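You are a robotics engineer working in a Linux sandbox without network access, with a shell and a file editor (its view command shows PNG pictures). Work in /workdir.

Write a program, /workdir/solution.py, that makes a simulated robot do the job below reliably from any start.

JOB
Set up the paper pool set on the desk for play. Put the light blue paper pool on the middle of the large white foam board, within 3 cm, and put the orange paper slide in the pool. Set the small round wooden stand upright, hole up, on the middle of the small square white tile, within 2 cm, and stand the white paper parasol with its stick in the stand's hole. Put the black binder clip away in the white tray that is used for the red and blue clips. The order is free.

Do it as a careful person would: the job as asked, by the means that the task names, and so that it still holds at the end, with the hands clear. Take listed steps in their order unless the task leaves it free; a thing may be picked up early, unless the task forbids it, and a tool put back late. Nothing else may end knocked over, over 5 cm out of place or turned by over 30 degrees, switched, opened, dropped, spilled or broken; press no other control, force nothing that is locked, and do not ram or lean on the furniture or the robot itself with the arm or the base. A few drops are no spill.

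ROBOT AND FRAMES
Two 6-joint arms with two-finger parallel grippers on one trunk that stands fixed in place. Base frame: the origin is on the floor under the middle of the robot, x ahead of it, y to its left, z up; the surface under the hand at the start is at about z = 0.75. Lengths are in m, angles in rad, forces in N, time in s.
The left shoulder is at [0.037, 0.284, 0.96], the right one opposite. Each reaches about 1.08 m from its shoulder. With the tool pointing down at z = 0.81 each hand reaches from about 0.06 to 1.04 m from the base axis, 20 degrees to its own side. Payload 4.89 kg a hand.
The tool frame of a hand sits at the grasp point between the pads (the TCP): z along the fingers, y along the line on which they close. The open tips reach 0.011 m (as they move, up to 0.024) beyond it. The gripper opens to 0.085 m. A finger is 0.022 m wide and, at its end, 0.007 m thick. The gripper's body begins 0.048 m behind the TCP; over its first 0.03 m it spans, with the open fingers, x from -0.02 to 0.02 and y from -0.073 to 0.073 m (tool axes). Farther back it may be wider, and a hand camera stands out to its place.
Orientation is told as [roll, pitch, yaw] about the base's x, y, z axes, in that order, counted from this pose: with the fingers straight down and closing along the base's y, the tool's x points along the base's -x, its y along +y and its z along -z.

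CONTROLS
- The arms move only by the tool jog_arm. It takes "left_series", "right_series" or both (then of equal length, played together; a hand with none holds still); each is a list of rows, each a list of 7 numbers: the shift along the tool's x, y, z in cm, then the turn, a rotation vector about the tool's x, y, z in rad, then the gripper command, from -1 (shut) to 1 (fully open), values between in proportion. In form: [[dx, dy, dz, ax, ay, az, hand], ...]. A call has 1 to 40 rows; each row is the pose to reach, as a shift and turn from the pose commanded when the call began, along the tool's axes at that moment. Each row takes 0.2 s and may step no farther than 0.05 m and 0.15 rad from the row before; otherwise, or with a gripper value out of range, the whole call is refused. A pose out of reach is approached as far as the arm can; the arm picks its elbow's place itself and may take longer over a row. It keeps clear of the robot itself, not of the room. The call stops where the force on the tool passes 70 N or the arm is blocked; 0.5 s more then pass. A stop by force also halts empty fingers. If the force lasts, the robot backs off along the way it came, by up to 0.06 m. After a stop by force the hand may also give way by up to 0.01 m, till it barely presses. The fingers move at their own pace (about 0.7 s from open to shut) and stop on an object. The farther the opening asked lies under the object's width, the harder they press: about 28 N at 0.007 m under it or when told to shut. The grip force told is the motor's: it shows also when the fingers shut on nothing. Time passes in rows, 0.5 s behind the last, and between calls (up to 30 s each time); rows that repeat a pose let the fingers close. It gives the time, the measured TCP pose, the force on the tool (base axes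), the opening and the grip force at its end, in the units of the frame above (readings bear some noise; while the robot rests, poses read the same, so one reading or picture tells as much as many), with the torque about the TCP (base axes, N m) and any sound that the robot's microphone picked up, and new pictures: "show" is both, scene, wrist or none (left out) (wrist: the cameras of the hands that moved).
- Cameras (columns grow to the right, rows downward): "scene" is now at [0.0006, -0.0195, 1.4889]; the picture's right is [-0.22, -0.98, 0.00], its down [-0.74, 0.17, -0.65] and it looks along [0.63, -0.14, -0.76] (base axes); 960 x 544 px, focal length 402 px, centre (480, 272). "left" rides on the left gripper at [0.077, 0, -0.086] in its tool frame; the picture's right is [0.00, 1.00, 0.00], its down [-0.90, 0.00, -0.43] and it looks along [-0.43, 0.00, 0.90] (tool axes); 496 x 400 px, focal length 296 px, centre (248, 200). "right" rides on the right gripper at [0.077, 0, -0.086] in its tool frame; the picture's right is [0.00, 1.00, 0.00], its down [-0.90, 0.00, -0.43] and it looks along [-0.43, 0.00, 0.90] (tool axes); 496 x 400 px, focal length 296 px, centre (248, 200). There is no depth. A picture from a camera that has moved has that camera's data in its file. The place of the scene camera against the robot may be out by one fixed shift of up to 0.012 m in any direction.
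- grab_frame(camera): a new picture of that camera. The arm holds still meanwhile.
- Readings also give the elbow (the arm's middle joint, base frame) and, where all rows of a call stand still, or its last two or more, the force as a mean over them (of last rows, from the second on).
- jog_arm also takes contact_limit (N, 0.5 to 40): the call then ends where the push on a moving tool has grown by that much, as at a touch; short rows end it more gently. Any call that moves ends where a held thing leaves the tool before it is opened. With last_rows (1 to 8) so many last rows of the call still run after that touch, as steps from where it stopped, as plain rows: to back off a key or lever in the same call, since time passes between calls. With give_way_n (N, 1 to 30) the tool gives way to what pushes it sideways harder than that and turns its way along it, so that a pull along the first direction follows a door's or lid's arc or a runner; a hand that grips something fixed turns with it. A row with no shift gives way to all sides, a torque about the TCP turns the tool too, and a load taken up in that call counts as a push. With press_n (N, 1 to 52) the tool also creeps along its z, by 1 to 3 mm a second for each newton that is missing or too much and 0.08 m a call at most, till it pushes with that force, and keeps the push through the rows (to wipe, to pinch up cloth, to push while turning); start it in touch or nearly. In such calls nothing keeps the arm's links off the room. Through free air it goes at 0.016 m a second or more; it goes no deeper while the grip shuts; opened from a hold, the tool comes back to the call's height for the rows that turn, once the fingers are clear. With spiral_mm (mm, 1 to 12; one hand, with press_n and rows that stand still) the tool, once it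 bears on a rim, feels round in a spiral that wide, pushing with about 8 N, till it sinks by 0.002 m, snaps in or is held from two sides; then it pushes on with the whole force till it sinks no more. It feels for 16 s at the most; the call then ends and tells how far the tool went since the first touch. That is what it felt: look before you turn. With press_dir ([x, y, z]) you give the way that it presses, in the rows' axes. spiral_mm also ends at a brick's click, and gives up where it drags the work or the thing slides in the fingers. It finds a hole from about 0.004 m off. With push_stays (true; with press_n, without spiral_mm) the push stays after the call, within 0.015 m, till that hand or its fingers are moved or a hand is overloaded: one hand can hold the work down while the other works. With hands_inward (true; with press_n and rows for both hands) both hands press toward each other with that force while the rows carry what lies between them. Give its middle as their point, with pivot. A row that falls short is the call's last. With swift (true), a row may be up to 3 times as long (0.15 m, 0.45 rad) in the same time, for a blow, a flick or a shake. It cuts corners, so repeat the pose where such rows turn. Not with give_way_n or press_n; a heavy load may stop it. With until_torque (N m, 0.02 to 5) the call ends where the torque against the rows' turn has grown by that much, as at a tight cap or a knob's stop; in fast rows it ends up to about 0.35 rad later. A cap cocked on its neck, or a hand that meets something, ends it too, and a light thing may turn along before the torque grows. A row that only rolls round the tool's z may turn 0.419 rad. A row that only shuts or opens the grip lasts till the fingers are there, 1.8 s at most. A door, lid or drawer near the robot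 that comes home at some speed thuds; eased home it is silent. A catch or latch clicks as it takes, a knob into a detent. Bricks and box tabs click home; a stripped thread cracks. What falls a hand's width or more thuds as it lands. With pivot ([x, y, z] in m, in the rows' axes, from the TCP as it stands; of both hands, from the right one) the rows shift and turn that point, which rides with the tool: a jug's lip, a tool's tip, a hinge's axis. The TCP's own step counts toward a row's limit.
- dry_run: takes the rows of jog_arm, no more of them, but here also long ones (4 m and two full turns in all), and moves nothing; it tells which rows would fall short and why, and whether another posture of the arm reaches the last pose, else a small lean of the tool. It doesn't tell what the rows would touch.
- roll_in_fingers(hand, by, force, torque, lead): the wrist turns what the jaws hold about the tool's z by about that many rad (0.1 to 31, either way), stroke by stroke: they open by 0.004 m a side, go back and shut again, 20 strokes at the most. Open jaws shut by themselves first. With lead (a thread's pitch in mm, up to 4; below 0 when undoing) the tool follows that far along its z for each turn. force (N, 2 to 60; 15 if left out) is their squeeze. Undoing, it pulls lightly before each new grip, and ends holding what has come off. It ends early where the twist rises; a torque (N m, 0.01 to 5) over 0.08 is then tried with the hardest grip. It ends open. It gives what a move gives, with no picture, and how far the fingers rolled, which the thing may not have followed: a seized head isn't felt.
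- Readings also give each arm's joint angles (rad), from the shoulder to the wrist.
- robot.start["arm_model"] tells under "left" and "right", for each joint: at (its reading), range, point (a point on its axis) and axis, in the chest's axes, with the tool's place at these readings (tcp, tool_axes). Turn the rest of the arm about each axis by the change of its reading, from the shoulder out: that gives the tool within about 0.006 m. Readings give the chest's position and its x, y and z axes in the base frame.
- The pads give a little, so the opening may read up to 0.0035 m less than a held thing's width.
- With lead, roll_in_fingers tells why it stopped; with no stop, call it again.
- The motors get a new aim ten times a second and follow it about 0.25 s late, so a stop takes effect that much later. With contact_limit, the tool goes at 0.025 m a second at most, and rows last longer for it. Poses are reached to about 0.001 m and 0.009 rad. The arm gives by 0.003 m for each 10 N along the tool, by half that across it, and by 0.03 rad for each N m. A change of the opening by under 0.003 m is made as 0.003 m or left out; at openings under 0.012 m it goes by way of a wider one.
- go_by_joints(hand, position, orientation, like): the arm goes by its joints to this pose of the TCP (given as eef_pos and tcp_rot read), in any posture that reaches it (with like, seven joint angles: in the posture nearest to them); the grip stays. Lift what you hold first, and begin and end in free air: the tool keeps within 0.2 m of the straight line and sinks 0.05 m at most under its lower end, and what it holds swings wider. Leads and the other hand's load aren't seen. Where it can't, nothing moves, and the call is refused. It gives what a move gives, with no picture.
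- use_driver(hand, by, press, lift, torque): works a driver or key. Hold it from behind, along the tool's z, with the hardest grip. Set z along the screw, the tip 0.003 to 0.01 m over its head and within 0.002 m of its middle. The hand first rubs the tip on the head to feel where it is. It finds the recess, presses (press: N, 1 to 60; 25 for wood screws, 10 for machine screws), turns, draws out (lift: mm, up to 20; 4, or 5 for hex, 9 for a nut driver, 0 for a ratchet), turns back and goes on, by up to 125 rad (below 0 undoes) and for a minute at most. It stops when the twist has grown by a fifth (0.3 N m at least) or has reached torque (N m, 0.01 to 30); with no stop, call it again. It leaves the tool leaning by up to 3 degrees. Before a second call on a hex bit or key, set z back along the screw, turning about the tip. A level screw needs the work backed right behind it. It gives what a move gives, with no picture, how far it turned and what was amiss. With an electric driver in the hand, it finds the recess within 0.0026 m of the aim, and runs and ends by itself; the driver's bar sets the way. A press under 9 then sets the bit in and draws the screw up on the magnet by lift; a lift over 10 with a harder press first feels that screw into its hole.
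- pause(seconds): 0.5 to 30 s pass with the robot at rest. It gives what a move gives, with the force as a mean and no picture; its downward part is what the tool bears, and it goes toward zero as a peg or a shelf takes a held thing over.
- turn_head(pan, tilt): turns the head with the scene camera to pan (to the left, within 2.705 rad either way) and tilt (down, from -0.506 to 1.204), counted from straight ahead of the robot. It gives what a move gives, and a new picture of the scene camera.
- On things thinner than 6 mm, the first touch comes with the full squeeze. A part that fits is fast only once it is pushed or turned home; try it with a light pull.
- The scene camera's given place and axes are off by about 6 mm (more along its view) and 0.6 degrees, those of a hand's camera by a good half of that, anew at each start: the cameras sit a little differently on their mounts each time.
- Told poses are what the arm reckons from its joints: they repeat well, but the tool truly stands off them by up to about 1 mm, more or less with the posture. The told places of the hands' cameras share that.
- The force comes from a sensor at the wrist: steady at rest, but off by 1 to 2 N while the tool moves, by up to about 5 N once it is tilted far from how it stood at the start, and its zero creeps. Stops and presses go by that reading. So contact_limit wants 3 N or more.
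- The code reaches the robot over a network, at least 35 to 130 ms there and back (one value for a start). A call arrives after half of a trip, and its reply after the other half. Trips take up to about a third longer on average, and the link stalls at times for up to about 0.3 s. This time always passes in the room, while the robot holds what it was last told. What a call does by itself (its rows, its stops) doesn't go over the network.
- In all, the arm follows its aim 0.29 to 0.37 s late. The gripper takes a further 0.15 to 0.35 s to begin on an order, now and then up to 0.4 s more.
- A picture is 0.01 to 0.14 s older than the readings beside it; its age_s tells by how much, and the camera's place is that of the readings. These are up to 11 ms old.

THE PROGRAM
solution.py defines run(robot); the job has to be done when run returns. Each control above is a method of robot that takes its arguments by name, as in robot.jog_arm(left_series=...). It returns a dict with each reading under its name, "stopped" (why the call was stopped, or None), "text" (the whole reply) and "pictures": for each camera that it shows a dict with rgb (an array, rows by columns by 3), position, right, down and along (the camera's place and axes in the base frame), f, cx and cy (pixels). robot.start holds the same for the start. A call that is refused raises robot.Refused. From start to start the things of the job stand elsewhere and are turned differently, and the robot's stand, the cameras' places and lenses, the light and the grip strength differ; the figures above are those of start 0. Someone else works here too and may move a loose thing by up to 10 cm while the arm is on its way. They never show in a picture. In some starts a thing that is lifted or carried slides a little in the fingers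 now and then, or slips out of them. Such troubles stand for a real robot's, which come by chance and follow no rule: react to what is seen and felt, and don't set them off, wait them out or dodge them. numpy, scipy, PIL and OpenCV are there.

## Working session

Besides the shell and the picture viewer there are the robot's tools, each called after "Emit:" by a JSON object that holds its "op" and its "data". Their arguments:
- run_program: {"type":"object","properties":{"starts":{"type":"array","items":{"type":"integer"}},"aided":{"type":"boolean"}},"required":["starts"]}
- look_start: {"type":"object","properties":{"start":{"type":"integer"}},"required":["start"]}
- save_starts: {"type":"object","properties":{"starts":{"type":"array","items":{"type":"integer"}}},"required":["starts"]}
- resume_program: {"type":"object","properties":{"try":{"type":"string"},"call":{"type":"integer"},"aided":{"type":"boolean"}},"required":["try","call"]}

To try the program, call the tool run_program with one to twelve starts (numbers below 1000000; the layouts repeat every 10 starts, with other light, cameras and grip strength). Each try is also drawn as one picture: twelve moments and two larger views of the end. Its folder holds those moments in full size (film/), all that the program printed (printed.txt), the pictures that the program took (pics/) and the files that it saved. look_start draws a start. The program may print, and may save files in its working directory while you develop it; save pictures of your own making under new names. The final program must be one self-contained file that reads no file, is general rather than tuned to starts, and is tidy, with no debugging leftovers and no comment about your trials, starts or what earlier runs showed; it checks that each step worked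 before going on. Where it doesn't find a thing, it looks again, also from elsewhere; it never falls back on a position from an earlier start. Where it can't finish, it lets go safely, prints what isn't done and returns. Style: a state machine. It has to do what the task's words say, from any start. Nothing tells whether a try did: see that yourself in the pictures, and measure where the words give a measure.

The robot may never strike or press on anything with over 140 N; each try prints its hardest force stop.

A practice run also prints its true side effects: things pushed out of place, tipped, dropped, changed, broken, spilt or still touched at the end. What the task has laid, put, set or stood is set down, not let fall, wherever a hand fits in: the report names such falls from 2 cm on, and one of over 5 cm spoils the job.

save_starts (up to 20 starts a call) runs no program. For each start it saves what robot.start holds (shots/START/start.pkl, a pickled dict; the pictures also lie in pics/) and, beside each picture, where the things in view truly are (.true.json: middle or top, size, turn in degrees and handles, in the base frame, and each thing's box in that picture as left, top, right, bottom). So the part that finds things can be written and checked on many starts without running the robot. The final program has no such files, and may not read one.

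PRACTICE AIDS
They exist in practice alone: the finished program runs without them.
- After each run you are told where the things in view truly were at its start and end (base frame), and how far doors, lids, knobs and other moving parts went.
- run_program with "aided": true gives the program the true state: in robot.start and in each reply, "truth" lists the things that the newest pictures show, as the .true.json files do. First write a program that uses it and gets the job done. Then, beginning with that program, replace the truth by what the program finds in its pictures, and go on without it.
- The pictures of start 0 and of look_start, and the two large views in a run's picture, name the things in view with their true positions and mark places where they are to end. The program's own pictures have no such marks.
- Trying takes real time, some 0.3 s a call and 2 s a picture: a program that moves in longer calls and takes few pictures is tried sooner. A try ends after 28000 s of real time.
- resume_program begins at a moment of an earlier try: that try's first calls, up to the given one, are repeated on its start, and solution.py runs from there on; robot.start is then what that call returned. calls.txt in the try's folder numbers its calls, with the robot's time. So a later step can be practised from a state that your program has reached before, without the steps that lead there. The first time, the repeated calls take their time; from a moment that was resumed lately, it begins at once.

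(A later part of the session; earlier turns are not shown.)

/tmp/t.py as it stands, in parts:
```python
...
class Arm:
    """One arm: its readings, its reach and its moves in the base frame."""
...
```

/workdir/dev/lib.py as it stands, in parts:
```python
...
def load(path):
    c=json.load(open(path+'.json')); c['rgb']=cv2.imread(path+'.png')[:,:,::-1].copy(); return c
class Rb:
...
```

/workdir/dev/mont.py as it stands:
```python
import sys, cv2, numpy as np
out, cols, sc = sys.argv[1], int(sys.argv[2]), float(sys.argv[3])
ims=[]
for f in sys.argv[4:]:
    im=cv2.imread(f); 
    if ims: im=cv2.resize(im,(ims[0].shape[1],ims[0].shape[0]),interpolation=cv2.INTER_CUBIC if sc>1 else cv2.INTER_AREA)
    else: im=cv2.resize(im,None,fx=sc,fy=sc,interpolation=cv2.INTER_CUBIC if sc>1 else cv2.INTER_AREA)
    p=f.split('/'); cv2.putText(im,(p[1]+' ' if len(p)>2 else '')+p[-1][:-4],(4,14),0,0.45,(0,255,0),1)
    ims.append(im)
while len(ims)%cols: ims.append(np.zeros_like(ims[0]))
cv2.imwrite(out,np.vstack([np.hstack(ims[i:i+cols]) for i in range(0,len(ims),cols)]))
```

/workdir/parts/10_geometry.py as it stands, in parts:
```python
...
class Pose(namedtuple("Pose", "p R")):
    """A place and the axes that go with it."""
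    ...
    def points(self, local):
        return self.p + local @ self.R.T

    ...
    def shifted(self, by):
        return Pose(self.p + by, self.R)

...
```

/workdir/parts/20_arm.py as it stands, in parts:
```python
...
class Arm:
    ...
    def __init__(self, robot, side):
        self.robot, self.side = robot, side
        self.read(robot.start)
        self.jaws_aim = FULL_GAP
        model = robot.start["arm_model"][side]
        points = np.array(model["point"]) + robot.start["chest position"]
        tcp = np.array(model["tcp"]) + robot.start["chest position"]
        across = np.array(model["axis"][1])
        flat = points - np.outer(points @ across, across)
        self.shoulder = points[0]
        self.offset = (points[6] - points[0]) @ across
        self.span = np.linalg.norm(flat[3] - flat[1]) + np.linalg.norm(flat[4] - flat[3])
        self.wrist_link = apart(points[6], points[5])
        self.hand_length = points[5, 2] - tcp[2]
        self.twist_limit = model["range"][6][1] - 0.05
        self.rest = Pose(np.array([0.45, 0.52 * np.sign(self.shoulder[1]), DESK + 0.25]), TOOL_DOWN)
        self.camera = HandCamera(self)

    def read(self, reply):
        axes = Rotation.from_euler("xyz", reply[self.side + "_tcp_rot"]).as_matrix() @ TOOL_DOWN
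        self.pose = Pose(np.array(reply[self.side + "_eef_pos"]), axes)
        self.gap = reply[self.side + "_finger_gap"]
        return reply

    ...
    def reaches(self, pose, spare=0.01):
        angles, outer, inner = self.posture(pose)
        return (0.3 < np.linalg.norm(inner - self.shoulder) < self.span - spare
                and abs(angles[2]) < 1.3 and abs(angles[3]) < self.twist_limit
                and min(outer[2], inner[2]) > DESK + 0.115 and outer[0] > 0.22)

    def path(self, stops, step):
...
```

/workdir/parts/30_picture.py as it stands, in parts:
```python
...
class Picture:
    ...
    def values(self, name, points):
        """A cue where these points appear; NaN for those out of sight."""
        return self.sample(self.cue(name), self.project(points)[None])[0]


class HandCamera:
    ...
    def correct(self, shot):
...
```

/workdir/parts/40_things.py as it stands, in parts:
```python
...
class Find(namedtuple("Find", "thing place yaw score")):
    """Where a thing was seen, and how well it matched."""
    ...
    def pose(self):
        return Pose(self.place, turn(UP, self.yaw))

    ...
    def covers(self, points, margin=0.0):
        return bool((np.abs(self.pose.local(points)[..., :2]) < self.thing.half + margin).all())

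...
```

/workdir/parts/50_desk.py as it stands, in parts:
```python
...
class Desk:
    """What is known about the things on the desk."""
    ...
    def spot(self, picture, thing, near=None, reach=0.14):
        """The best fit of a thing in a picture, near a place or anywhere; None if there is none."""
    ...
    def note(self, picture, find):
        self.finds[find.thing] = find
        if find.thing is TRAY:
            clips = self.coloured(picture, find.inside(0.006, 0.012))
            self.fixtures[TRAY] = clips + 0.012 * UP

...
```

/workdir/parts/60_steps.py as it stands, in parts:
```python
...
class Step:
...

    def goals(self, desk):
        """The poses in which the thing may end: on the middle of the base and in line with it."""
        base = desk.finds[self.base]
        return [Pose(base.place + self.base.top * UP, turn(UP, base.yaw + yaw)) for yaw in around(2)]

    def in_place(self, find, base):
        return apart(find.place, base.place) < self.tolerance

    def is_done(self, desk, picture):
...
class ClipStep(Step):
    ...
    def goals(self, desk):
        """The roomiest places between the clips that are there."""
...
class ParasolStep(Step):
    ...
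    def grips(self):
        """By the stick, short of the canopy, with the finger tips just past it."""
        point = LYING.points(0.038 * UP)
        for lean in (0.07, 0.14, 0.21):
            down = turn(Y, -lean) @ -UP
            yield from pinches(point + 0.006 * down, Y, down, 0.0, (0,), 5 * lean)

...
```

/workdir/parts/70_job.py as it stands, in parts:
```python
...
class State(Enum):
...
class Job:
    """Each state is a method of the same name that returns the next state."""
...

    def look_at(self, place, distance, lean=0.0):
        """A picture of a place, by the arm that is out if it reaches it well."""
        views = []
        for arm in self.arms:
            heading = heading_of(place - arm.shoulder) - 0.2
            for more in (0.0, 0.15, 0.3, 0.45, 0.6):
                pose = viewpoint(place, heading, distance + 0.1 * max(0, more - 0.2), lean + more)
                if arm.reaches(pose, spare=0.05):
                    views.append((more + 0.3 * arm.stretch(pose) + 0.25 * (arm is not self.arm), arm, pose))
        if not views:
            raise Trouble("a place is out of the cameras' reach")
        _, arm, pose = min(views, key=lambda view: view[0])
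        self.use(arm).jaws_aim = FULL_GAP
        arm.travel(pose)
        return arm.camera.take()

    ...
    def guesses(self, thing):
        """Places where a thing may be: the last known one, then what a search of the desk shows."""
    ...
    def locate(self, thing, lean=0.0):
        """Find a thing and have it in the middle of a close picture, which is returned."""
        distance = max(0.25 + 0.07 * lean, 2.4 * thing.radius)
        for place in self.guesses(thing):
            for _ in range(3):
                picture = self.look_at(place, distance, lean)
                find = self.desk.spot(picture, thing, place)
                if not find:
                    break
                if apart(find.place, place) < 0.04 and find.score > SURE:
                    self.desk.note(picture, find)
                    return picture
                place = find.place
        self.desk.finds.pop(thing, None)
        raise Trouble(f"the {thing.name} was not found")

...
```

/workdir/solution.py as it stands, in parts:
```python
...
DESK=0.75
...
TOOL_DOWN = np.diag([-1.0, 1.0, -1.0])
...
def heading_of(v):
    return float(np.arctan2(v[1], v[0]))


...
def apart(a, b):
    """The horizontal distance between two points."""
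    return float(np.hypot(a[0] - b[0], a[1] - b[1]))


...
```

```bash
cd /workdir; python - <<'E'
def sub(f,a,b):
    s=open(f).read(); assert a in s,(f,a); open(f,'w').write(s.replace(a,b))
sub('parts/20_arm.py','''        self.rest = Pose(np.array([0.45, 0.52 * np.sign(self.shoulder[1]), DESK + 0.25]), TOOL_DOWN)
''','''        self.outward = np.sign(self.shoulder[1])
        self.rest = Pose(np.array([0.45, 0.64 * self.outward, DESK + 0.24]), TOOL_DOWN)
''')
sub('parts/20_arm.py','''and outer[0] > 0.22)''','''and outer[0] > 0.22
                and pose.p[1] * self.outward > -0.4)''')
sub('parts/60_steps.py','''    def in_place(self, find, base):
        return base.covers(find.body, 0.002)
''','''    def goals(self, desk):
        """Along the pool, a little aside to leave room for the leaning hand."""
        return [goal.shifted(aside * goal.R[:, 1]) for goal in super().goals(desk) for aside in (0.016, -0.016)]

    def in_place(self, find, base):
        return base.covers(find.body, 0.002)
''')
sub('parts/70_job.py','''    def look_at(self, place, distance, lean=0.0):
        """A picture of a place, by the arm that is out if it reaches it well."""
        views = []
        for arm in self.arms:
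            heading = heading_of(place - arm.shoulder) - 0.2
''','''    def look_at(self, place, distance, lean=0.0, aside=0.0):
        """A picture of a place, by the arm that is out if it reaches it well."""
        views = []
        for arm in self.arms:
            heading = heading_of(place - arm.shoulder) + aside
''')
sub('parts/70_job.py','''        for place in self.guesses(thing):
            for _ in range(3):
                picture = self.look_at(place, distance, lean)
                find = self.desk.spot(picture, thing, place)
                if not find:
                    break
                if apart(find.place, place) < 0.04 and find.score > SURE:
                    self.desk.note(picture, find)
                    return picture
                place = find.place
''','''        for place in self.guesses(thing):
            for aside in (0.0, 0.9, -0.9):      # glare or a shadow may spoil one view
                picture = self.look_at(place, distance, max(lean, abs(aside) / 6), aside)
                find = self.desk.spot(picture, thing, place)
                if find and apart(find.place, place) < 0.06 and find.score > SURE:
                    self.desk.note(picture, find)
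                    return picture
                if find:
                    place = find.place
                elif aside:
                    break
''')
E
cat > dev/spy.py <<'E'


# ================= dev logging =================
import pickle as _pk, time as _tm
_LOG=open('log.txt','w'); _REC=[]; _S={'n':0,'clock':0,'truth':[]}
def _log(*a):
    print('%6.1f'%_S['clock'],*a,file=_LOG); _LOG.flush()
_NM={BOARD:'foam base board',TILE:'drip tile',TRAY:'clip tray',POOL:'paper pool',SLIDE:'paper slide',CLIP:'binder clip',STAND:'wooden parasol stand',PARASOL:'paper parasol'}
def _err(f):
    if f is None: return 'none'
    s='%s %.2f (%.3f %.3f %.3f) %4.0f'%(f.thing.name,f.score,*f.place,np.degrees(f.yaw))
    c=[t for t in _S['truth'] if t['name']==_NM[f.thing] and 'centre' in t]
    if c:
        q=f.pose.points(np.array([-0.028,0,0])) if f.thing is PARASOL else f.pose.points(np.array([0.006,0,0])) if f.thing is SLIDE else f.place
        t=min(c,key=lambda t:apart(t['centre'],q)); e=(q-t['centre'])*1000
        s+=' err %.0f %.0f'%(e[0],e[1])
        if f.thing in (CLIP,POOL): s+=' yawerr %.0f'%((np.degrees(f.yaw)-t['yaw'])%360-180)
    return s
class _W:
    def __init__(s,robot): s.r=robot; s.start=robot.start; s.Refused=robot.Refused; _pk.dump({k:v for k,v in robot.start.items()},open('start.pkl','wb'))
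    def __getattr__(s,n):
        f=getattr(s.r,n)
        def g(**k):
            r=f(**k); _S['n']+=1; _S['clock']=r.get('clock',_S['clock'])
            if n=='grab_frame': _S['truth']=r.get('truth',[])
            if n=='jog_arm':
                h='left' if 'left_series' in k else 'right'
                ex=[l for l in r['text'].split('\n') if any(w in l.lower() for w in ('sound','short','heard'))]
                if r['stopped'] or ex or 'contact_limit' in k or len(k[h+'_series'])==1:
                    _log('      jog#%d'%_S['n'],h,len(k[h+'_series']),r[h+'_eef_pos'],'gap',r[h+'_finger_gap'],r[h+'_grip_force'],'F',r[h+'_ft_force'],r['stopped'] or '',ex or '')
            return r
        return g
def _wrap(owner,name,after=None,before=None):
    f=owner[name] if isinstance(owner,dict) else getattr(owner,name)
    def g(*a,**k):
        if before: before(*a,**k)
        try: r=f(*a,**k)
        except Trouble as e:
            if before: _log('  TROUBLE',name,e)
            raise
        if after: after(r,*a,**k)
        return r
    if isinstance(owner,dict): owner[name]=g
    else: setattr(owner,name,g)
for _s in State:
    if _s is not State.END: _wrap(Job,_s.name.lower(),before=lambda j,_n=_s.name:_n=='NEXT_STEP' or _log(_n,j.step.thing.name if j.step else ''))
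def _took(r,c):
    _REC.append(dict(n=_S['n'],side=c.arm.side,p=c.arm.pose.p,R=c.arm.pose.R,gap=c.arm.gap,truth=_S['truth'],finds={k.name:tuple(v[1:]) for k,v in _S['job'].desk.finds.items()}))
    _pk.dump(_REC,open('rec.pkl','wb')); _log('   pic %03d_%s'%(_S['n'],c.arm.side))
_wrap(HandCamera,'take',_took)
_wrap(Desk,'spot',lambda r,d,p,t,*a,**k:(r or a) and _log('     spot',t.name if r is None else '',_err(r)))
_wrap(Job,'still_there',lambda r,*a:_log('     still',_err(r)))
_wrap(Job,'choose_plan',lambda r,j:_log('     plan',r.arm.side,'cost %.2f'%r.cost,'goal',r.goal.p.round(3),'relay' if j.relay else ''))
_wrap(Job,'base_is_there',lambda r,*a:_log('     base there',r))
_wrap(globals(),'carry_stops',lambda r,a,*x:_log('     lift %.3f'%(r[0].p[2]-a.pose.p[2])))
_wrap(globals(),'sight',lambda r,p,parts,*a:_log('     sight',parts[0].cue,(r[1]*1000).round(1),'%.2f'%r[2]))
_wrap(Insertion,'offset',lambda r,*a:_log('     offset',(r*1000).round(1)))
_wrap(Arm,'feel',lambda r,*a,**k:_log('     feel left %.1f'%(r*1000)))
def run(robot):
    np.set_printoptions(suppress=True)
    t0=_tm.time(); job=_S['job']=Job(_W(robot)); _log('cam shifts',[(a.camera.shift*1000).round(1) for a in job.arms]); job.run(); _log('END real %.0f s, calls %d'%(_tm.time()-t0,_S['n']))
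E
cat > dev/build.sh <<'E'
#!/bin/bash
cd /workdir; cat parts/[0-7]*.py > solution.py; [ "$1" = dev ] && cat dev/spy.py >> solution.py; python -m py_compile solution.py && wc -l solution.py
E
chmod +x dev/build.sh; dev/build.sh dev; python dev/plan.py 1 0.1 2>/dev/null | grep -E "FAIL|RELAY|cannot|bad [1-9]|slide" | head -30
```

```text
1313 solution.py
  slide      left  cost 0.87 lean 30 twist -0.06>-1.25 clr  79  19 lift 0.047 bend 0.00 bad 0 t 0.0 0.2  
  slide      left  cost 1.37 lean 30 twist  0.12>-1.06 clr  96  19 lift 0.046 bend 0.00 bad 0 t 0.0 0.2  
  slide      left  cost 0.90 lean 30 twist -0.06>-1.25 clr  71  19 lift 0.046 bend 0.00 bad 0 t 0.0 0.2  
  slide      left  cost 1.12 lean 30 twist  0.02>-1.15 clr  84  19 lift 0.046 bend 0.00 bad 0 t 0.0 0.2  
  slide      left  cost 1.52 lean 30 twist -0.19>-1.45 clr  34  19 lift 0.048 bend 0.00 bad 0 t 0.1 0.2  
   FAIL no arm can move the parasol from where it is (array([ 1.0332, -0.136 ,  0.75  ]), 0.467)
  slide      left  cost 1.52 lean 30 twist -0.28>-1.38 clr 170  19 lift 0.048 bend 0.00 bad 0 t 0.1 0.2  
  slide      left  cost 0.96 lean 30 twist  0.00>-1.15 clr  86  19 lift 0.046 bend 0.00 bad 0 t 0.0 0.2  
  slide      left  cost 1.13 lean 30 twist  0.04>-1.10 clr  63  19 lift 0.047 bend 0.00 bad 0 t 0.0 0.2  
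  slide      left  cost 0.80 lean 30 twist -0.03>-1.25 clr  35  19 lift 0.048 bend 0.00 bad 0 t 0.0 0.2  
  slide      left  cost 1.08 lean 30 twist  0.05>-1.10 clr  50  19 lift 0.047 bend 0.00 bad 0 t 0.0 0.2  
```

```bash
cd /workdir; sed -i 's/for lean in (0.07, 0.14, 0.21):/for lean in (0.07, 0.14, 0.21, 0.35, 0.5):/' parts/60_steps.py; dev/build.sh dev; wc -l parts/*
```

```text
1313 solution.py
   25 parts/00_head.py
  101 parts/10_geometry.py
  148 parts/20_arm.py
  134 parts/30_picture.py
  194 parts/40_things.py
   69 parts/50_desk.py
  202 parts/60_steps.py
   96 parts/65_insert.py
  283 parts/70_job.py
 1252 total
```

Emit:
{"op": "run_program", "data": {"starts": [0], "aided": true}}

```text
start 0: the program ran to its end; ended at 433 s after 247 calls; force stops 0; side effects: none; picture: runs/006_start0/film.png
truly, at the start (base frame, m): binder clip middle [0.661, 0.042, 0.758], turned 125.0 degrees; clip tray middle [0.477, -0.334, 0.761], turned -154.0 degrees; paper pool middle [0.817, 0.244, 0.767], turned 122.0 degrees; foam base board top [0.53, 0.15, 0.755], turned -90.0 degrees; paper slide middle [0.756, 0.063, 0.761], its own corners [[0.7, 0.108, 0.758], [0.685, 0.073, 0.758], [0.794, 0.032, 0.75], [0.805, 0.057, 0.75]], 75% lying open; wooden parasol stand middle [0.711, -0.094, 0.763], turned 110.0 degrees; drip tile middle [0.759, -0.267, 0.753], turned -70.0 degrees; paper parasol middle [0.862, -0.126, 0.774], turned -75.0 degrees; parasol stand hole top [0.711, -0.094, 0.754], turned 110.0 degrees; foam base board middle [0.53, 0.15, 0.752], turned -90.0 degrees; paper swim ring middle [0.685, -0.315, 0.75], its own corners [[0.674, -0.304, 0.75], [0.674, -0.326, 0.75], [0.696, -0.326, 0.75], [0.696, -0.304, 0.75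]], 100% lying open; red binder clip upper wire middle [0.521, -0.314, 0.77], turned to -0.0 degrees (shut 0.0, open 160.0); red binder clip jaw middle [0.528, -0.308, 0.762], turned to -0.0 degrees (shut 0.0, open 38.0); binder clip middle [0.526, -0.309, 0.762], turned -140.0 degrees; paper swim ring middle [0.68, -0.385, 0.75], its own corners [[0.669, -0.374, 0.75], [0.669, -0.396, 0.75], [0.691, -0.396, 0.75], [0.691, -0.375, 0.75]], 100% lying open; black binder clip upper wire middle [0.657, 0.047, 0.766], turned to -0.0 degrees (shut 0.0, open 160.0)
truly, at the end (base frame, m): binder clip middle [0.483, -0.329, 0.762], turned 26.0 degrees; clip tray middle [0.477, -0.334, 0.761], turned -154.0 degrees; paper pool middle [0.536, 0.154, 0.772], turned 90.0 degrees; foam base board top [0.53, 0.15, 0.755], turned -90.0 degrees; paper slide middle [0.553, 0.149, 0.767], its own corners [[0.574, 0.217, 0.764], [0.535, 0.218, 0.764], [0.538, 0.102, 0.756], [0.566, 0.101, 0.756]], 71% lying open; wooden parasol stand middle [0.71, -0.092, 0.763], turned 110.0 degrees; drip tile middle [0.759, -0.267, 0.753], turned -70.0 degrees; paper parasol middle [0.707, -0.084, 0.81], turned -36.0 degrees; parasol stand hole top [0.71, -0.092, 0.754], turned 110.0 degrees; blue binder clip upper wire middle [0.449, -0.347, 0.77], turned to -0.0 degrees (shut 0.0, open 160.0); blue binder clip jaw middle [0.457, -0.346, 0.762], turned to -0.0 degrees (shut 0.0, open 38.0); binder clip middle [0.455, -0.346, 0.762], turned -175.0 degrees; black binder clip jaw middle [0.482, -0.33, 0.762], turned to -0.0 degrees (shut 0.0, open 38.0); craft paper sheet middle [0.765, 0.655, 0.75], its own corners [[0.658, 0.725, 0.751], [0.663, 0.577, 0.75], [0.873, 0.585, 0.75], [0.867, 0.732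, 0.75]], 100% lying open; red binder clip upper wire middle [0.522, -0.313, 0.77], turned to -0.0 degrees (shut 0.0, open 160.0); binder clip middle [0.526, -0.308, 0.762], turned -139.0 degrees
truly, parts that move: red binder clip upper wire turns from 0 (shut) to 160 (open) degrees: -0 at the start, -0 to -0 on the way, -0 at the end; red binder clip jaw turns from 0 (shut) to 38 (open) degrees: -0 at the start, -0 to -0 on the way, -0 at the end; black binder clip upper wire turns from 0 (shut) to 160 (open) degrees: -0 at the start, -0 to -0 on the way, -0 at the end; blue binder clip jaw turns from 0 (shut) to 38 (open) degrees: -0 at the start, -0 to -0 on the way, -0 at the end; blue binder clip upper wire turns from 0 (shut) to 160 (open) degrees: -0 at the start, -0 to -0 on the way, -0 at the end; red binder clip lower wire turns from 0 (shut) to 160 (open) degrees: -0 at the start, -0 to -0 on the way, -0 at the end; hot glue rod slides from 0 (shut) to 45 (open) mm: 0 at the start, 0 to 0 on the way, 0 at the end; black binder clip jaw turns from 0 (shut) to 38 (open) degrees: -0 at the start, -0 to -0 on the way, -0 at the end
SET_DOWN: the black clip met something above its place
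PICK: the jaws did not take the stand
PICK: the jaws did not take the stand
PICK: the jaws did not take the stand
PICK: the jaws did not take the stand
PICK: the jaws did not take the stand
PICK: the jaws did not take the stand
PICK: the jaws did not take the stand
done: put the pool on the middle of the board
done: put the slide in the pool
done: put the black clip in the tray
NOT done: set the stand upright on the middle of the tile
done: stand the parasol in the stand's hole
```

```bash
cd /workdir; ls runs/006_start0 | head; cut -c1-170 runs/006_start0/log.txt | sed -n 1,215p
```

```text
calls.txt
film
film.png
log.txt
pics
printed.txt
rec.pkl
solution.py
start.pkl
   0.0 cam shifts [array([-0.3,  0.2,  2.2]), array([-3.4, -0. ,  0.2])]
   0.0 SURVEY 
   7.1    pic 003_right
   7.1      spot  tray 0.99 (0.478 -0.332 0.750)   26 err 1 2
   7.1      spot  tile 0.98 (0.757 -0.266 0.750)   20 err -2 1
   7.1      spot  slide 0.55 (0.764 0.080 0.750)  147 err 3 20
   7.1      spot  stand 0.82 (0.712 -0.092 0.750)    0 err 1 2
   7.1      spot  parasol 0.75 (0.885 -0.114 0.750)   26 err -2 -0
  12.4    pic 005_right
  12.4      spot  foam board 0.40 (1.017 -0.352 0.750)    1
  12.4      spot  tile 0.99 (0.758 -0.266 0.750)   20 err -1 1
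  12.4      spot  slide 0.64 (0.752 0.073 0.750)  156 err -9 13
  12.4      spot  stand 0.86 (0.710 -0.092 0.750)    0 err -1 2
  12.4      spot  parasol 0.80 (0.886 -0.114 0.750)   27 err -1 -1
  23.3    pic 008_left
  23.3      spot  pool 0.92 (0.818 0.245 0.750)  122 err 1 1 yawerr 180
  23.3      spot  slide 0.94 (0.751 0.068 0.750)  336 err 1 2
  23.3      spot  black clip 0.68 (0.663 0.047 0.750)  -54 err 2 5 yawerr 1
  23.3      spot  stand 0.91 (0.713 -0.091 0.750)    0 err 2 3
  28.6    pic 010_left
  28.6      spot  foam board 0.87 (0.532 0.152 0.750)   90 err 2 2
  28.6      spot  pool 0.43 (0.823 0.260 0.750)   32 err 6 16 yawerr 90
  28.6      spot  tile 0.76 (0.763 -0.262 0.750)   23 err 4 5
  28.6      spot  slide 0.97 (0.754 0.065 0.750)  337 err 4 -0
  28.6      spot  black clip 0.74 (0.661 0.043 0.750)  304 err 0 1 yawerr -1
  28.6      spot  stand 0.76 (0.714 -0.094 0.750)    0 err 3 0
  28.6 INSPECT pool
  33.1    pic 012_left
  33.1      spot  foam board 0.88 (0.532 0.152 0.750)   90 err 2 2
  33.1      spot pool none
  33.1 PICK pool
  36.5    pic 014_left
  36.5      spot  pool 0.92 (0.817 0.244 0.750)  122 err 0 -0 yawerr -180
  36.5      plan left cost 0.81 goal [0.532 0.152 0.755] 
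  39.7    pic 016_left
  39.7      still pool 0.91 (0.817 0.243 0.750)  122 err 0 -1 yawerr 180
  42.3       jog#17 left 9 [0.7582, 0.2052, 0.8182] gap 0.0304 0.1 F [-0.1, -0.3, -0.2]  
  42.3      feel left 0.7
  42.3    pic 018_left
  42.3      still pool 0.92 (0.818 0.243 0.750)  122 err 1 -1 yawerr -180
  44.6       jog#19 left 7 [0.7596, 0.206, 0.7885] gap 0.0304 0.0 F [-0.6, 0.0, 0.4]  
  44.6      feel left 0.6
  44.6    pic 020_left
  44.6      still pool 0.92 (0.817 0.242 0.750)  122 err -0 -2 yawerr 180
  46.2       jog#21 left 1 [0.7595, 0.206, 0.7886] gap 0.0015 20.6 F [-0.4, 0.0, 0.2]  
  47.1       jog#22 left 1 [0.7595, 0.206, 0.7886] gap 0.0015 21.5 F [-0.4, -0.1, -0.6]  
  47.1 CARRY pool
  47.1      lift 0.020
  53.1    pic 025_left
  53.1      base there True
  53.1 SET_DOWN pool
  55.1       jog#26 left 6 [0.4643, 0.1517, 0.7937] gap 0.0015 21.1 F [0.6, -0.2, 1.1]  
  55.1      feel left 1.2
  55.1 RELEASE pool
  56.7       jog#27 left 1 [0.4643, 0.152, 0.7926] gap 0.03 0.0 F [-0.4, -0.5, 0.0]  
  57.6       jog#28 left 1 [0.4644, 0.152, 0.7927] gap 0.03 0.0 F [-0.3, -0.2, 0.4]  
  59.6 INSPECT pool
  63.1    pic 031_left
  63.1      spot  foam board 0.52 (0.532 0.152 0.750)   90 err 2 2
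  63.1      spot  pool 0.91 (0.537 0.154 0.755)   90 err 1 -0 yawerr -180
  63.1 INSPECT slide
  65.5    pic 033_left
  65.5      spot  pool 0.92 (0.536 0.153 0.755)   90 err 0 -1 yawerr 180
  65.5      spot slide none
  65.5 PICK slide
  68.2    pic 035_left
  68.2      spot  slide 0.97 (0.751 0.066 0.750)  336 err 0 0
  68.2      plan left cost 0.91 goal [0.552 0.153 0.756] 
  72.1    pic 037_left
  72.1      still slide 0.99 (0.752 0.068 0.750)  338 err 1 3
  74.7       jog#38 left 9 [0.738, 0.032, 0.8113] gap 0.0203 0.1 F [-1.7, -0.6, 0.7]  
  74.7      feel left 0.7
  74.7    pic 039_left
  74.7      still slide 0.97 (0.752 0.068 0.750)  339 err 2 3
  77.2       jog#40 left 8 [0.7473, 0.0426, 0.7849] gap 0.0203 0.0 F [-2.2, -0.7, 0.8]  
  77.2      feel left 0.2
  77.2    pic 041_left
  77.2      still slide 0.98 (0.752 0.068 0.750)  338 err 1 3
  78.6       jog#42 left 1 [0.7468, 0.0428, 0.7849] gap 0.0011 28.3 F [-2.0, -0.4, 0.9]  
  79.6       jog#43 left 1 [0.7467, 0.0429, 0.7847] gap 0.0011 27.4 F [-2.0, -0.7, 0.7]  
  79.6 CARRY slide
  79.6      lift 0.048
  89.5    pic 046_left
  89.5      base there True
  89.5 SET_DOWN slide
  92.5       jog#47 left 11 [0.5278, 0.1478, 0.7923] gap 0.0011 27.5 F [0.2, -1.3, 0.1]  
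  92.5      feel left 0.4
  92.5 RELEASE slide
  93.9       jog#48 left 1 [0.5277, 0.1478, 0.7922] gap 0.0203 0.0 F [0.3, -1.2, 0.3]  
  94.8       jog#49 left 1 [0.5277, 0.1478, 0.7922] gap 0.0203 0.1 F [0.2, -1.4, -0.1]  
  96.7 INSPECT slide
 101.1    pic 052_left
 101.1      spot  pool 0.92 (0.536 0.153 0.755)   90 err 0 -1 yawerr -180
 101.1      spot  slide 0.92 (0.556 0.154 0.756)  269 err 2 -1
 101.1 INSPECT black clip
 108.6    pic 055_right
 108.6      spot  tray 0.96 (0.477 -0.333 0.750)   26 err -0 1
 108.6      spot black clip none
 108.6 PICK black clip
 112.4    pic 057_right
 112.4      spot  black clip 0.84 (0.660 0.041 0.750)  122 err -1 -1 yawerr 177
 112.4      plan right cost 2.16 goal [ 0.495 -0.324  0.754] 
 117.2    pic 059_right
 117.2      still black clip 0.87 (0.660 0.045 0.750)  125 err -1 3 yawerr 180
 119.9       jog#60 right 9 [0.6601, 0.0441, 0.8055] gap 0.0441 0.1 F [-0.4, 0.0, 0.3]  
 119.9      feel left 0.8
 119.9    pic 061_right
 119.9      still black clip 0.76 (0.659 0.046 0.750)  126 err -2 4 yawerr -179
 122.1       jog#62 right 7 [0.6602, 0.0457, 0.7762] gap 0.0441 0.1 F [-0.3, -0.1, 0.8]  
 122.1      feel left 1.0
 122.1    pic 063_right
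 122.1      still black clip 0.73 (0.658 0.046 0.750)  126 err -3 4 yawerr -179
 124.2       jog#64 right 1 [0.6602, 0.0457, 0.7762] gap 0.0319 28.2 F [-0.1, -0.2, 1.0]  
 125.2       jog#65 right 1 [0.6602, 0.0457, 0.7762] gap 0.0319 27.9 F [-0.2, 0.2, 0.7]  
 125.2 CARRY black clip
 125.2      lift 0.030
 132.8    pic 068_right
 132.8      base there True
 132.8 SET_DOWN black clip
 133.9       jog#69 right 8 [0.4944, -0.3245, 0.8067] gap 0.0319 27.9 F [-0.3, -0.4, 1.1] stopped in row 3 (right hand): the force on the tool changed by as much as was a
 133.9      feel left 27.8
 133.9   TROUBLE set_down the black clip met something above its place
 133.9 RECOVER black clip
 133.9      lift 0.020
 143.5       jog#72 right 6 [0.6604, 0.0458, 0.7768] gap 0.0319 27.4 F [-0.5, 0.4, 0.3]  
 143.5      feel left 0.6
 143.5 RELEASE black clip
 145.0       jog#73 right 1 [0.6604, 0.0458, 0.7768] gap 0.0445 0.1 F [-0.3, 0.0, 0.7]  
 145.9       jog#74 right 1 [0.6603, 0.0458, 0.7768] gap 0.0445 0.0 F [-0.6, 0.2, 0.7]  
 147.9 INSPECT black clip
 153.2    pic 077_right
 153.2      spot  tray 0.96 (0.476 -0.333 0.750)   26 err -1 1
 153.2      spot black clip none
 153.2 PICK black clip
 157.0    pic 079_right
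 157.0      spot  black clip 0.80 (0.660 0.042 0.750)  305 err -2 -1 yawerr 0
 157.0      plan right cost 2.65 goal [ 0.484 -0.33   0.754] 
 161.7    pic 081_right
 161.7      still black clip 0.88 (0.663 0.044 0.750)  304 err 1 1 yawerr -1
 164.1       jog#82 right 8 [0.6628, 0.0436, 0.8067] gap 0.0445 0.0 F [0.1, -0.4, 0.6]  
 164.1      feel left 0.8
 164.1    pic 083_right
 164.1      still black clip 0.80 (0.663 0.044 0.750)  306 err 1 1 yawerr 1
 166.6       jog#84 right 8 [0.662, 0.0437, 0.7756] gap 0.0445 0.1 F [0.0, 0.4, 0.5]  
 166.6      feel left 0.8
 166.6    pic 085_right
 166.6      still black clip 0.74 (0.662 0.044 0.750)  304 err 0 1 yawerr -1
 168.2       jog#86 right 1 [0.662, 0.0437, 0.7756] gap 0.0325 27.8 F [-0.1, 0.2, 0.4]  
 169.2       jog#87 right 1 [0.662, 0.0437, 0.7756] gap 0.0325 27.7 F [0.0, 0.5, 0.3]  
 169.2 CARRY black clip
 169.2      lift 0.030
 176.5    pic 090_right
 176.5      base there True
 176.5 SET_DOWN black clip
 179.2       jog#91 right 8 [0.484, -0.3291, 0.7808] gap 0.0319 27.8 F [0.1, 0.4, 1.3] stopped in row 8 (right hand): the force on the tool changed by as much as was aske
 179.2      feel left 1.9
 179.2 RELEASE black clip
 180.5       jog#92 right 1 [0.4839, -0.3291, 0.7808] gap 0.0445 0.0 F [-0.4, -0.2, 0.5]  
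 181.5       jog#93 right 1 [0.4839, -0.3291, 0.7808] gap 0.0445 0.1 F [0.1, 0.6, 0.6]  
 183.4 INSPECT black clip
 190.5    pic 097_right
 190.5      spot  tray 0.96 (0.477 -0.333 0.750)   26 err -0 1
 190.5      spot  black clip 0.91 (0.482 -0.329 0.754)   26 err -1 -0 yawerr -180
 190.5 INSPECT stand
 193.3    pic 099_right
 193.3      spot  tile 0.95 (0.757 -0.267 0.750)   20 err -2 -0
 193.3      spot stand none
 193.3 PICK stand
 196.3    pic 101_right
 196.3      spot  stand 0.92 (0.711 -0.094 0.750)    0 err -0 0
 196.3      plan right cost 0.79 goal [ 0.757 -0.267  0.756] 
 198.5    pic 103_right
 198.5      still stand 0.91 (0.710 -0.094 0.750)    0 err -1 0
 201.2       jog#104 right 9 [0.7102, -0.0945, 0.8138] gap 0.0521 0.0 F [-0.4, 0.1, 0.4]  
 201.2      feel left 0.6
 201.2    pic 105_right
 201.2      still stand 0.82 (0.710 -0.094 0.750)    0 err -1 -0
 203.4       jog#106 right 7 [0.7106, -0.0935, 0.7848] gap 0.0521 0.0 F [-0.1, 0.2, 0.4]  
 203.4      feel left 0.9
 203.4    pic 107_right
 203.4      still stand 0.74 (0.710 -0.094 0.750)    0 err -1 -0
 204.9       jog#108 right 1 [0.7106, -0.0935, 0.7849] gap 0.022 28.0 F [-0.2, 0.1, 0.5]  
 205.8       jog#109 right 1 [0.7106, -0.0935, 0.7849] gap 0.022 27.7 F [-0.1, 0.3, 0.5]  
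 205.8   TROUBLE pick the jaws did not take the stand
 205.8 RECOVER stand
 205.8 RELEASE stand
 207.2       jog#110 right 1 [0.7106, -0.0935, 0.7849] gap 0.0521 0.0 F [0.2, 0.3, 0.1]  
 208.1       jog#111 right 1 [0.7106, -0.0935, 0.7849] gap 0.0521 0.0 F [-0.3, 0.1, 0.2]  
 210.0 INSPECT stand
 213.4    pic 114_right
 213.4      spot  tile 0.95 (0.757 -0.267 0.750)   20 err -2 0
 213.4      spot stand none
 213.4 PICK stand
 216.4    pic 116_right
 216.4      spot  stand 0.93 (0.710 -0.093 0.750)    0 err -1 -0
 216.4      plan right cost 0.79 goal [ 0.757 -0.267  0.756] 
 218.6    pic 118_right
 218.6      still stand 0.91 (0.710 -0.093 0.750)    0 err -1 -0
 221.2       jog#119 right 9 [0.7103, -0.0941, 0.814] gap 0.0521 0.0 F [-0.2, -0.3, 0.2]  
 221.2      feel left 0.8
 221.2    pic 120_right
 221.2      still stand 0.83 (0.710 -0.093 0.750)    0 err -1 -0
 223.5       jog#121 right 7 [0.7096, -0.0933, 0.7835] gap 0.0521 0.1 F [-0.2, -0.2, 0.7]  
 223.5      feel left 0.7
 223.5    pic 122_right
 223.5      still stand 0.73 (0.710 -0.093 0.750)    0 err -1 -0
 225.1       jog#123 right 1 [0.7096, -0.093, 0.7839] gap 0.022 27.7 F [-0.3, -0.2, 0.7]  
 226.1       jog#124 right 1 [0.7096, -0.093, 0.7839] gap 0.022 27.7 F [-0.2, 0.2, 0.8]  
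 226.1   TROUBLE pick the jaws did not take the stand
 226.1 RECOVER stand
 226.1 RELEASE stand
 227.6       jog#125 right 1 [0.7096, -0.093, 0.7839] gap 0.0521 0.1 F [-0.3, 0.1, 0.7]  
 228.5       jog#126 right 1 [0.7096, -0.093, 0.7839] gap 0.0521 0.1 F [-0.3, -0.1, 0.2]  
 230.5 INSPECT stand
 233.8    pic 129_right
```

View /workdir/runs/006_start0/film.png

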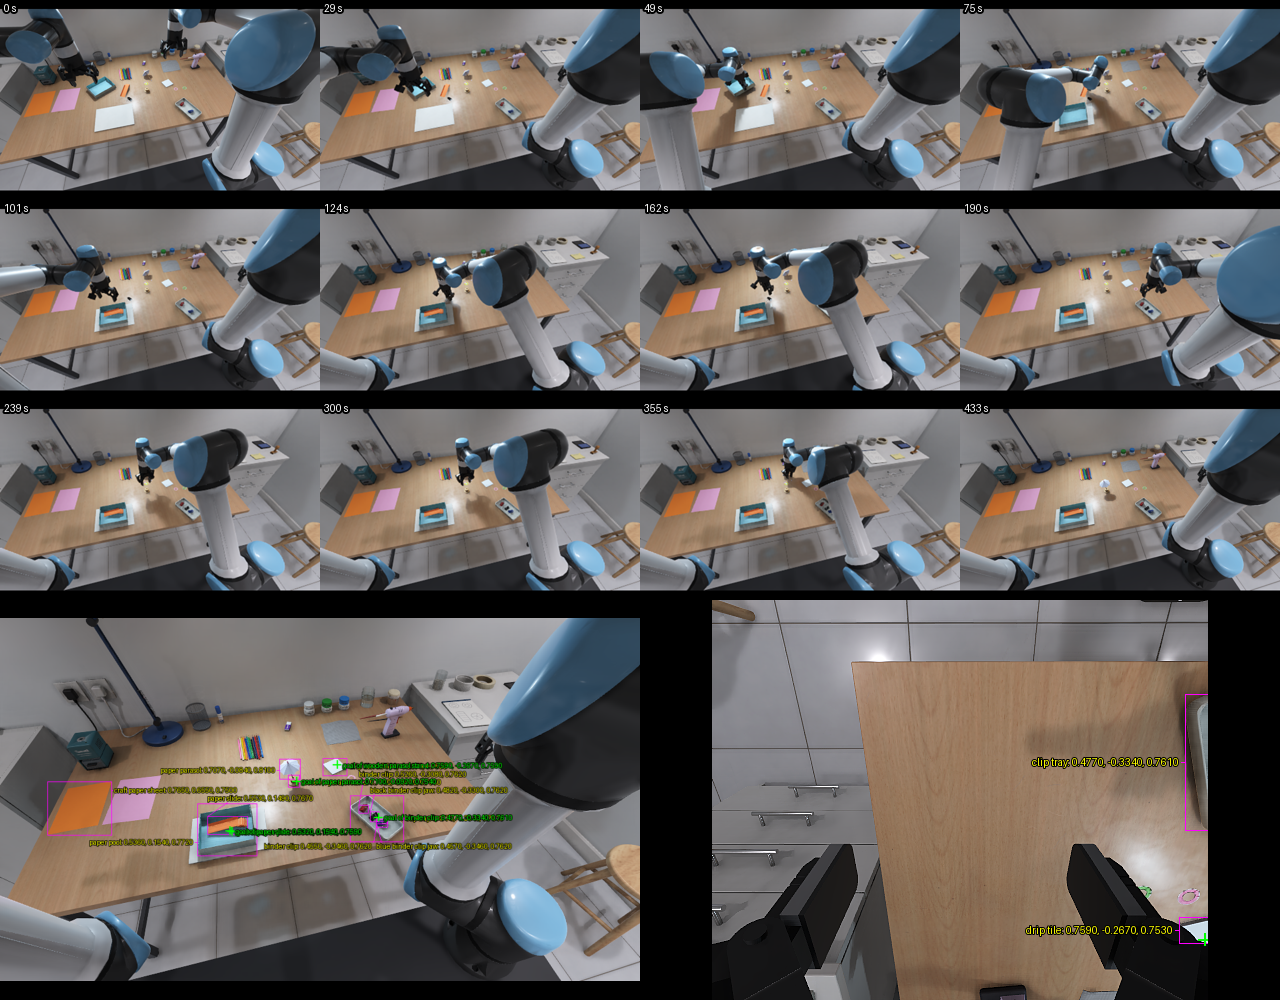

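```bash
cd /workdir; R=runs/006_start0/pics; python dev/mont.py view/a.png 4 1.0 $R/{055,057,059,063,068,079,090,097}_right.png $R/{031,046,052}_left.png $R/107_right.png; cut -c1-150 runs/006_start0/log.txt | sed -n '/INSPECT parasol/,$p' | head -150
```

```text
 336.4 INSPECT parasol
 339.0    pic 206_right
 339.0      spot  stand 0.85 (0.709 -0.092 0.750)    0 err -1 0
 339.0      sight canopy [-0.1 14. ] 0.17
 339.0 PICK parasol
 341.7    pic 208_right
 341.7      spot  parasol 0.70 (0.885 -0.115 0.750)   26 err -2 -2
 341.7      plan right cost 1.90 goal [ 0.715 -0.058  0.848] 
 350.0    pic 211_right
 350.0      still parasol 0.81 (0.887 -0.117 0.750)   26 err -0 -4
 352.5       jog#212 right 8 [0.843, -0.1384, 0.8157] gap 0.03 0.1 F [-0.1, 0.3, 0.0]  
 352.5      feel left 0.7
 352.5    pic 213_right
 352.5      still parasol 0.75 (0.887 -0.117 0.750)   27 err -0 -3
 355.0       jog#214 right 8 [0.8453, -0.1374, 0.7852] gap 0.03 0.1 F [0.0, 0.3, 0.3]  
 355.0      feel left 0.4
 355.0    pic 215_right
 355.0      still parasol 0.66 (0.887 -0.117 0.750)   26 err -0 -3
 356.7       jog#216 right 1 [0.8453, -0.1374, 0.7853] gap 0.0032 23.8 F [-0.2, 0.5, 0.0]  
 357.6       jog#217 right 1 [0.8453, -0.1374, 0.7853] gap 0.0032 23.3 F [-0.4, 0.3, 0.3]  
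 357.6 CARRY parasol
 357.6      lift 0.020
 367.4 INSERT parasol
 374.1    pic 222_left
 380.8    pic 224_left
 380.8      sight beech [-2.4  0.6] 0.70
 380.8      sight beech [-1.5  1.7] 0.78
 380.8      sight lilac [0.7 0.2] 0.80
 380.8      sight lilac [-0.4  1.6] 0.43
 380.8      offset [-0.8  0.5  1.5]
 380.8      sight canopy [ 1.9 -3.6] 0.39
 380.8      sight canopy [0.3 0.5] 0.47
 380.8      offset [-1.9 -0.1 -1.5]
 384.4    pic 227_left
 391.0    pic 229_left
 391.0      sight beech [-1.3  1.7] 0.72
 391.0      sight beech [-2.6  0.5] 0.65
 391.0      sight lilac [-0.5  0.6] 0.59
 391.0      sight lilac [0.4 0.5] 0.77
 391.0      offset [-0.4  0.5  1. ]
 391.0      sight canopy [-0.2 -0.4] 0.43
 391.0      sight canopy [ 0.  -4.1] 0.46
 391.0      offset [-0.   0.3 -2.3]
 395.6       jog#231 right 10 [0.7073, -0.1091, 0.7977] gap 0.0032 23.2 F [1.1, 1.9, -2.1]  
 395.6      feel left 0.1
 395.6    pic 232_left
 395.6      sight beech [-2.8  0.9] 0.52
 395.6 RELEASE parasol
 397.2       jog#233 right 1 [0.7072, -0.1091, 0.7977] gap 0.03 0.0 F [1.1, 1.4, -2.1]  
 398.2       jog#234 right 1 [0.7073, -0.1091, 0.7977] gap 0.03 0.0 F [0.9, 2.0, -1.9]  
 407.5 INSPECT parasol
 415.2    pic 238_right
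 415.2      spot  stand 0.84 (0.708 -0.092 0.750)    0 err -2 -0
 415.2      sight canopy [-13.4  -2.1] 0.55
 415.2 INSPECT pool
 418.5    pic 240_right
 418.5      spot  foam board 0.67 (0.529 0.150 0.750)   90 err -1 -0
 418.5      spot  pool 0.92 (0.534 0.152 0.755)   91 err -2 -2 yawerr -179
 418.5 INSPECT slide
 420.7    pic 242_right
 420.7      spot  pool 0.92 (0.534 0.152 0.755)   91 err -2 -2 yawerr -179
 420.7      spot  slide 0.87 (0.553 0.152 0.756)  269 err -0 -3
 420.7 INSPECT black clip
 424.9    pic 244_right
 424.9      spot  tray 0.96 (0.477 -0.333 0.750)   26 err -0 1
 424.9      spot  black clip 0.91 (0.482 -0.329 0.754)   26 err -1 -0 yawerr -180
 424.9 INSPECT parasol
 428.1    pic 246_right
 428.1      spot  stand 0.81 (0.709 -0.092 0.750)    0 err -1 0
 428.1      sight canopy [-13.6  -2.4] 0.49
 428.1 FINISH parasol
 433.1 END real 901 s, calls 247[ WARN:0@0.015] global loadsave.cpp:275 findDecoder imread_('runs/006_start0/pics/055_right.png'): can't open/read file: check file path/integrity
Traceback (most recent call last):
  File "/workdir/dev/mont.py", line 7, in <module>
    else: im=cv2.resize(im,None,fx=sc,fy=sc,interpolation=cv2.INTER_CUBIC if sc>1 else cv2.INTER_AREA)
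             ~~~~~~~~~~^^^^^^^^^^^^^^^^^^^^^^^^^^^^^^^^^^^^^^^^^^^^^^^^^^^^^^^^^^^^^^^^^^^^^^^^^^^^^^^
cv2.error: OpenCV(4.12.0) /io/opencv/modules/imgproc/src/resize.cpp:4208: error: (-215:Assertion failed) !ssize.empty() in function 'resize'
```

View /workdir/view/a.png

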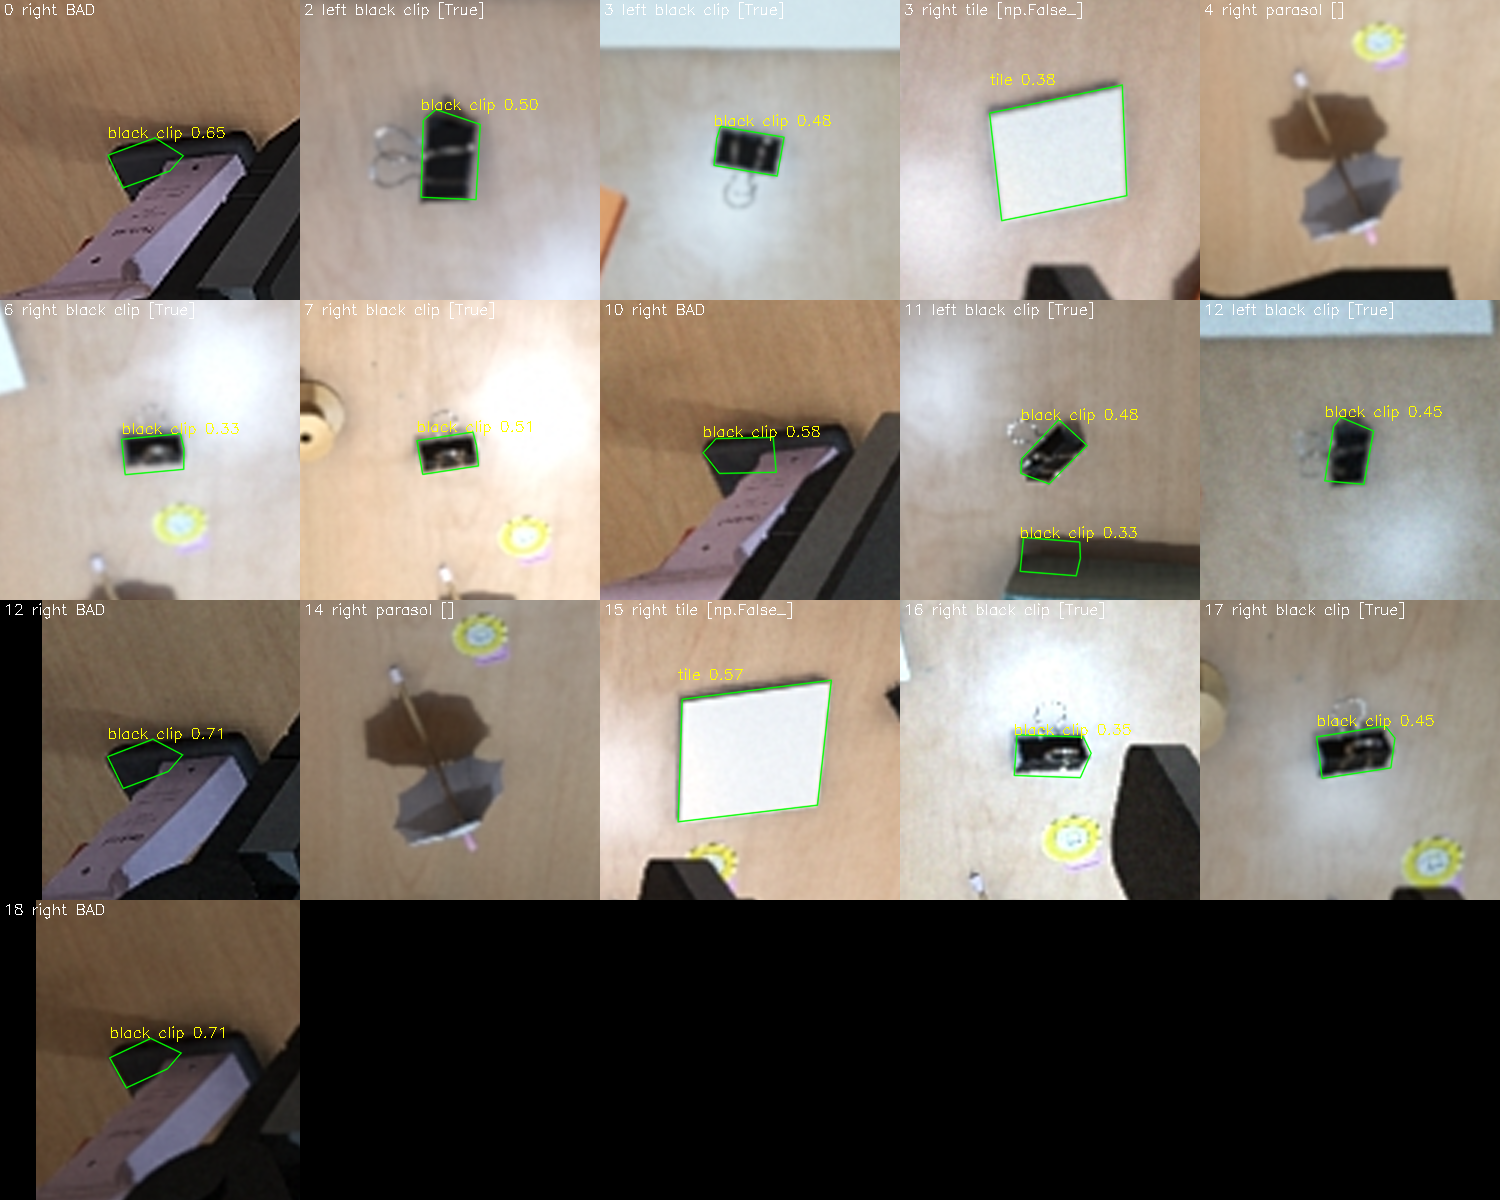

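```bash
cd /workdir; ls runs/006_start0/pics/*.png | xargs -n1 basename | tr '\n' ' '; head -8 runs/006_start0/calls.txt | cut -c1-200; ls runs/006_start0/film; ls pics | head
```

```text
000_left.png 000_right.png 000_scene.png 004_right.png 007_right.png 011_left.png 014_left.png 016_left.png 019_left.png 021_left.png 024_left.png 026_left.png 032_left.png 040_left.png 042_left.png 045_left.png 047_left.png 050_left.png 052_left.png 059_left.png 067_left.png 071_right.png 073_right.png 076_right.png 078_right.png 080_right.png 087_right.png 098_right.png 100_right.png 103_right.png 105_right.png 107_right.png 113_right.png 122_right.png 124_right.png 126_right.png 128_right.png 131_right.png 133_right.png 141_right.png 143_right.png 145_right.png 147_right.png 149_right.png 157_right.png 159_right.png 162_right.png 164_right.png 166_right.png 174_right.png 176_right.png 178_right.png 180_right.png 182_right.png 190_right.png 192_right.png 194_right.png 196_right.png 199_right.png 206_right.png 208_right.png 211_right.png 213_right.png 215_right.png 222_right.png 225_right.png 227_right.png 229_right.png 231_right.png 239_right.png 241_right.png 243_right.png 246_right.png 248_right.png 251_right.png 259_left.png 261_left.png 264_left.png 266_left.png 270_left.png 276_right.png 279_right.png 281_right.png 283_right.png 285_right.png 1 5.0 s jog_arm
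2 7.1 s jog_arm
3 7.2 s grab_frame
4 12.4 s jog_arm
5 12.5 s grab_frame
6 19.0 s jog_arm
7 23.3 s jog_arm
8 23.4 s grab_frame
00_0s.png
01_29s.png
02_49s.png
03_75s.png
04_101s.png
05_124s.png
06_162s.png
07_190s.png
08_239s.png
09_300s.png
10_355s.png
11_433s.png
```

```bash
cd /workdir; cat >> dev/lib.py <<'E'
class Run:
    def __init__(s,name):
        s.dir=glob.glob(f'runs/{name}*')[0]; s.rec={r['n']:r for r in pickle.load(open(s.dir+'/rec.pkl','rb'))}
        fs=sorted((f[:-4] for f in glob.glob(s.dir+'/pics/*.png') if '/000_' not in f),key=lambda f:int(f.split('/')[-1].split('_')[0]))
        for r,f in zip(s.rec.values(),fs): r['file']=f
        s._arms={}
    def arm(s,side):
        if side not in s._arms: s._arms[side]=Arm(Rb(s.dir+'/start.pkl'),side)
        return s._arms[side]
    def pic(s,n):
        r=s.rec[n]; a=s.arm(r['side']); a.pose=Pose(r['p'],r['R']); a.gap=r['gap']; sh=load(r['file']); p=a.camera.correct(sh); p.rgb=sh['rgb']; return p
    def desk(s,n):
        d=Desk(); by={t.name:t for t in THINGS}; d.finds={by[k]:Find(by[k],*v) for k,v in s.rec[n]['finds'].items()}; return d
def sheet(ims,cols,path='view/a.png'):
    ims=list(ims)
    while len(ims)%cols: ims.append(ims[0]*0)
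    cv2.imwrite(path,np.vstack([np.hstack(ims[i:i+cols]) for i in range(0,len(ims),cols)]))
def label(im,t): cv2.putText(im,t,(4,14),0,0.5,(0,255,0),1); return im
E
cat > dev/show.py <<'E'
# show.py cols scale run:n[,n..] ...
exec(open('dev/lib.py').read())
ims=[]
for a in sys.argv[3:]:
    name,ns=a.split(':'); R=Run(name)
    for n in ns.split(','):
        im=cv2.imread(R.rec[int(n)]['file']+'.png'); sc=float(sys.argv[2])
        ims.append(label(cv2.resize(im,None,fx=sc,fy=sc,interpolation=cv2.INTER_CUBIC if sc>1 else cv2.INTER_AREA),f'{name}:{n}'))
sheet(ims,int(sys.argv[1]))
E
python dev/show.py 4 1 006:55,57,59,63,68,79,90,97,31,46,52,107
```

```text
(no output)
```

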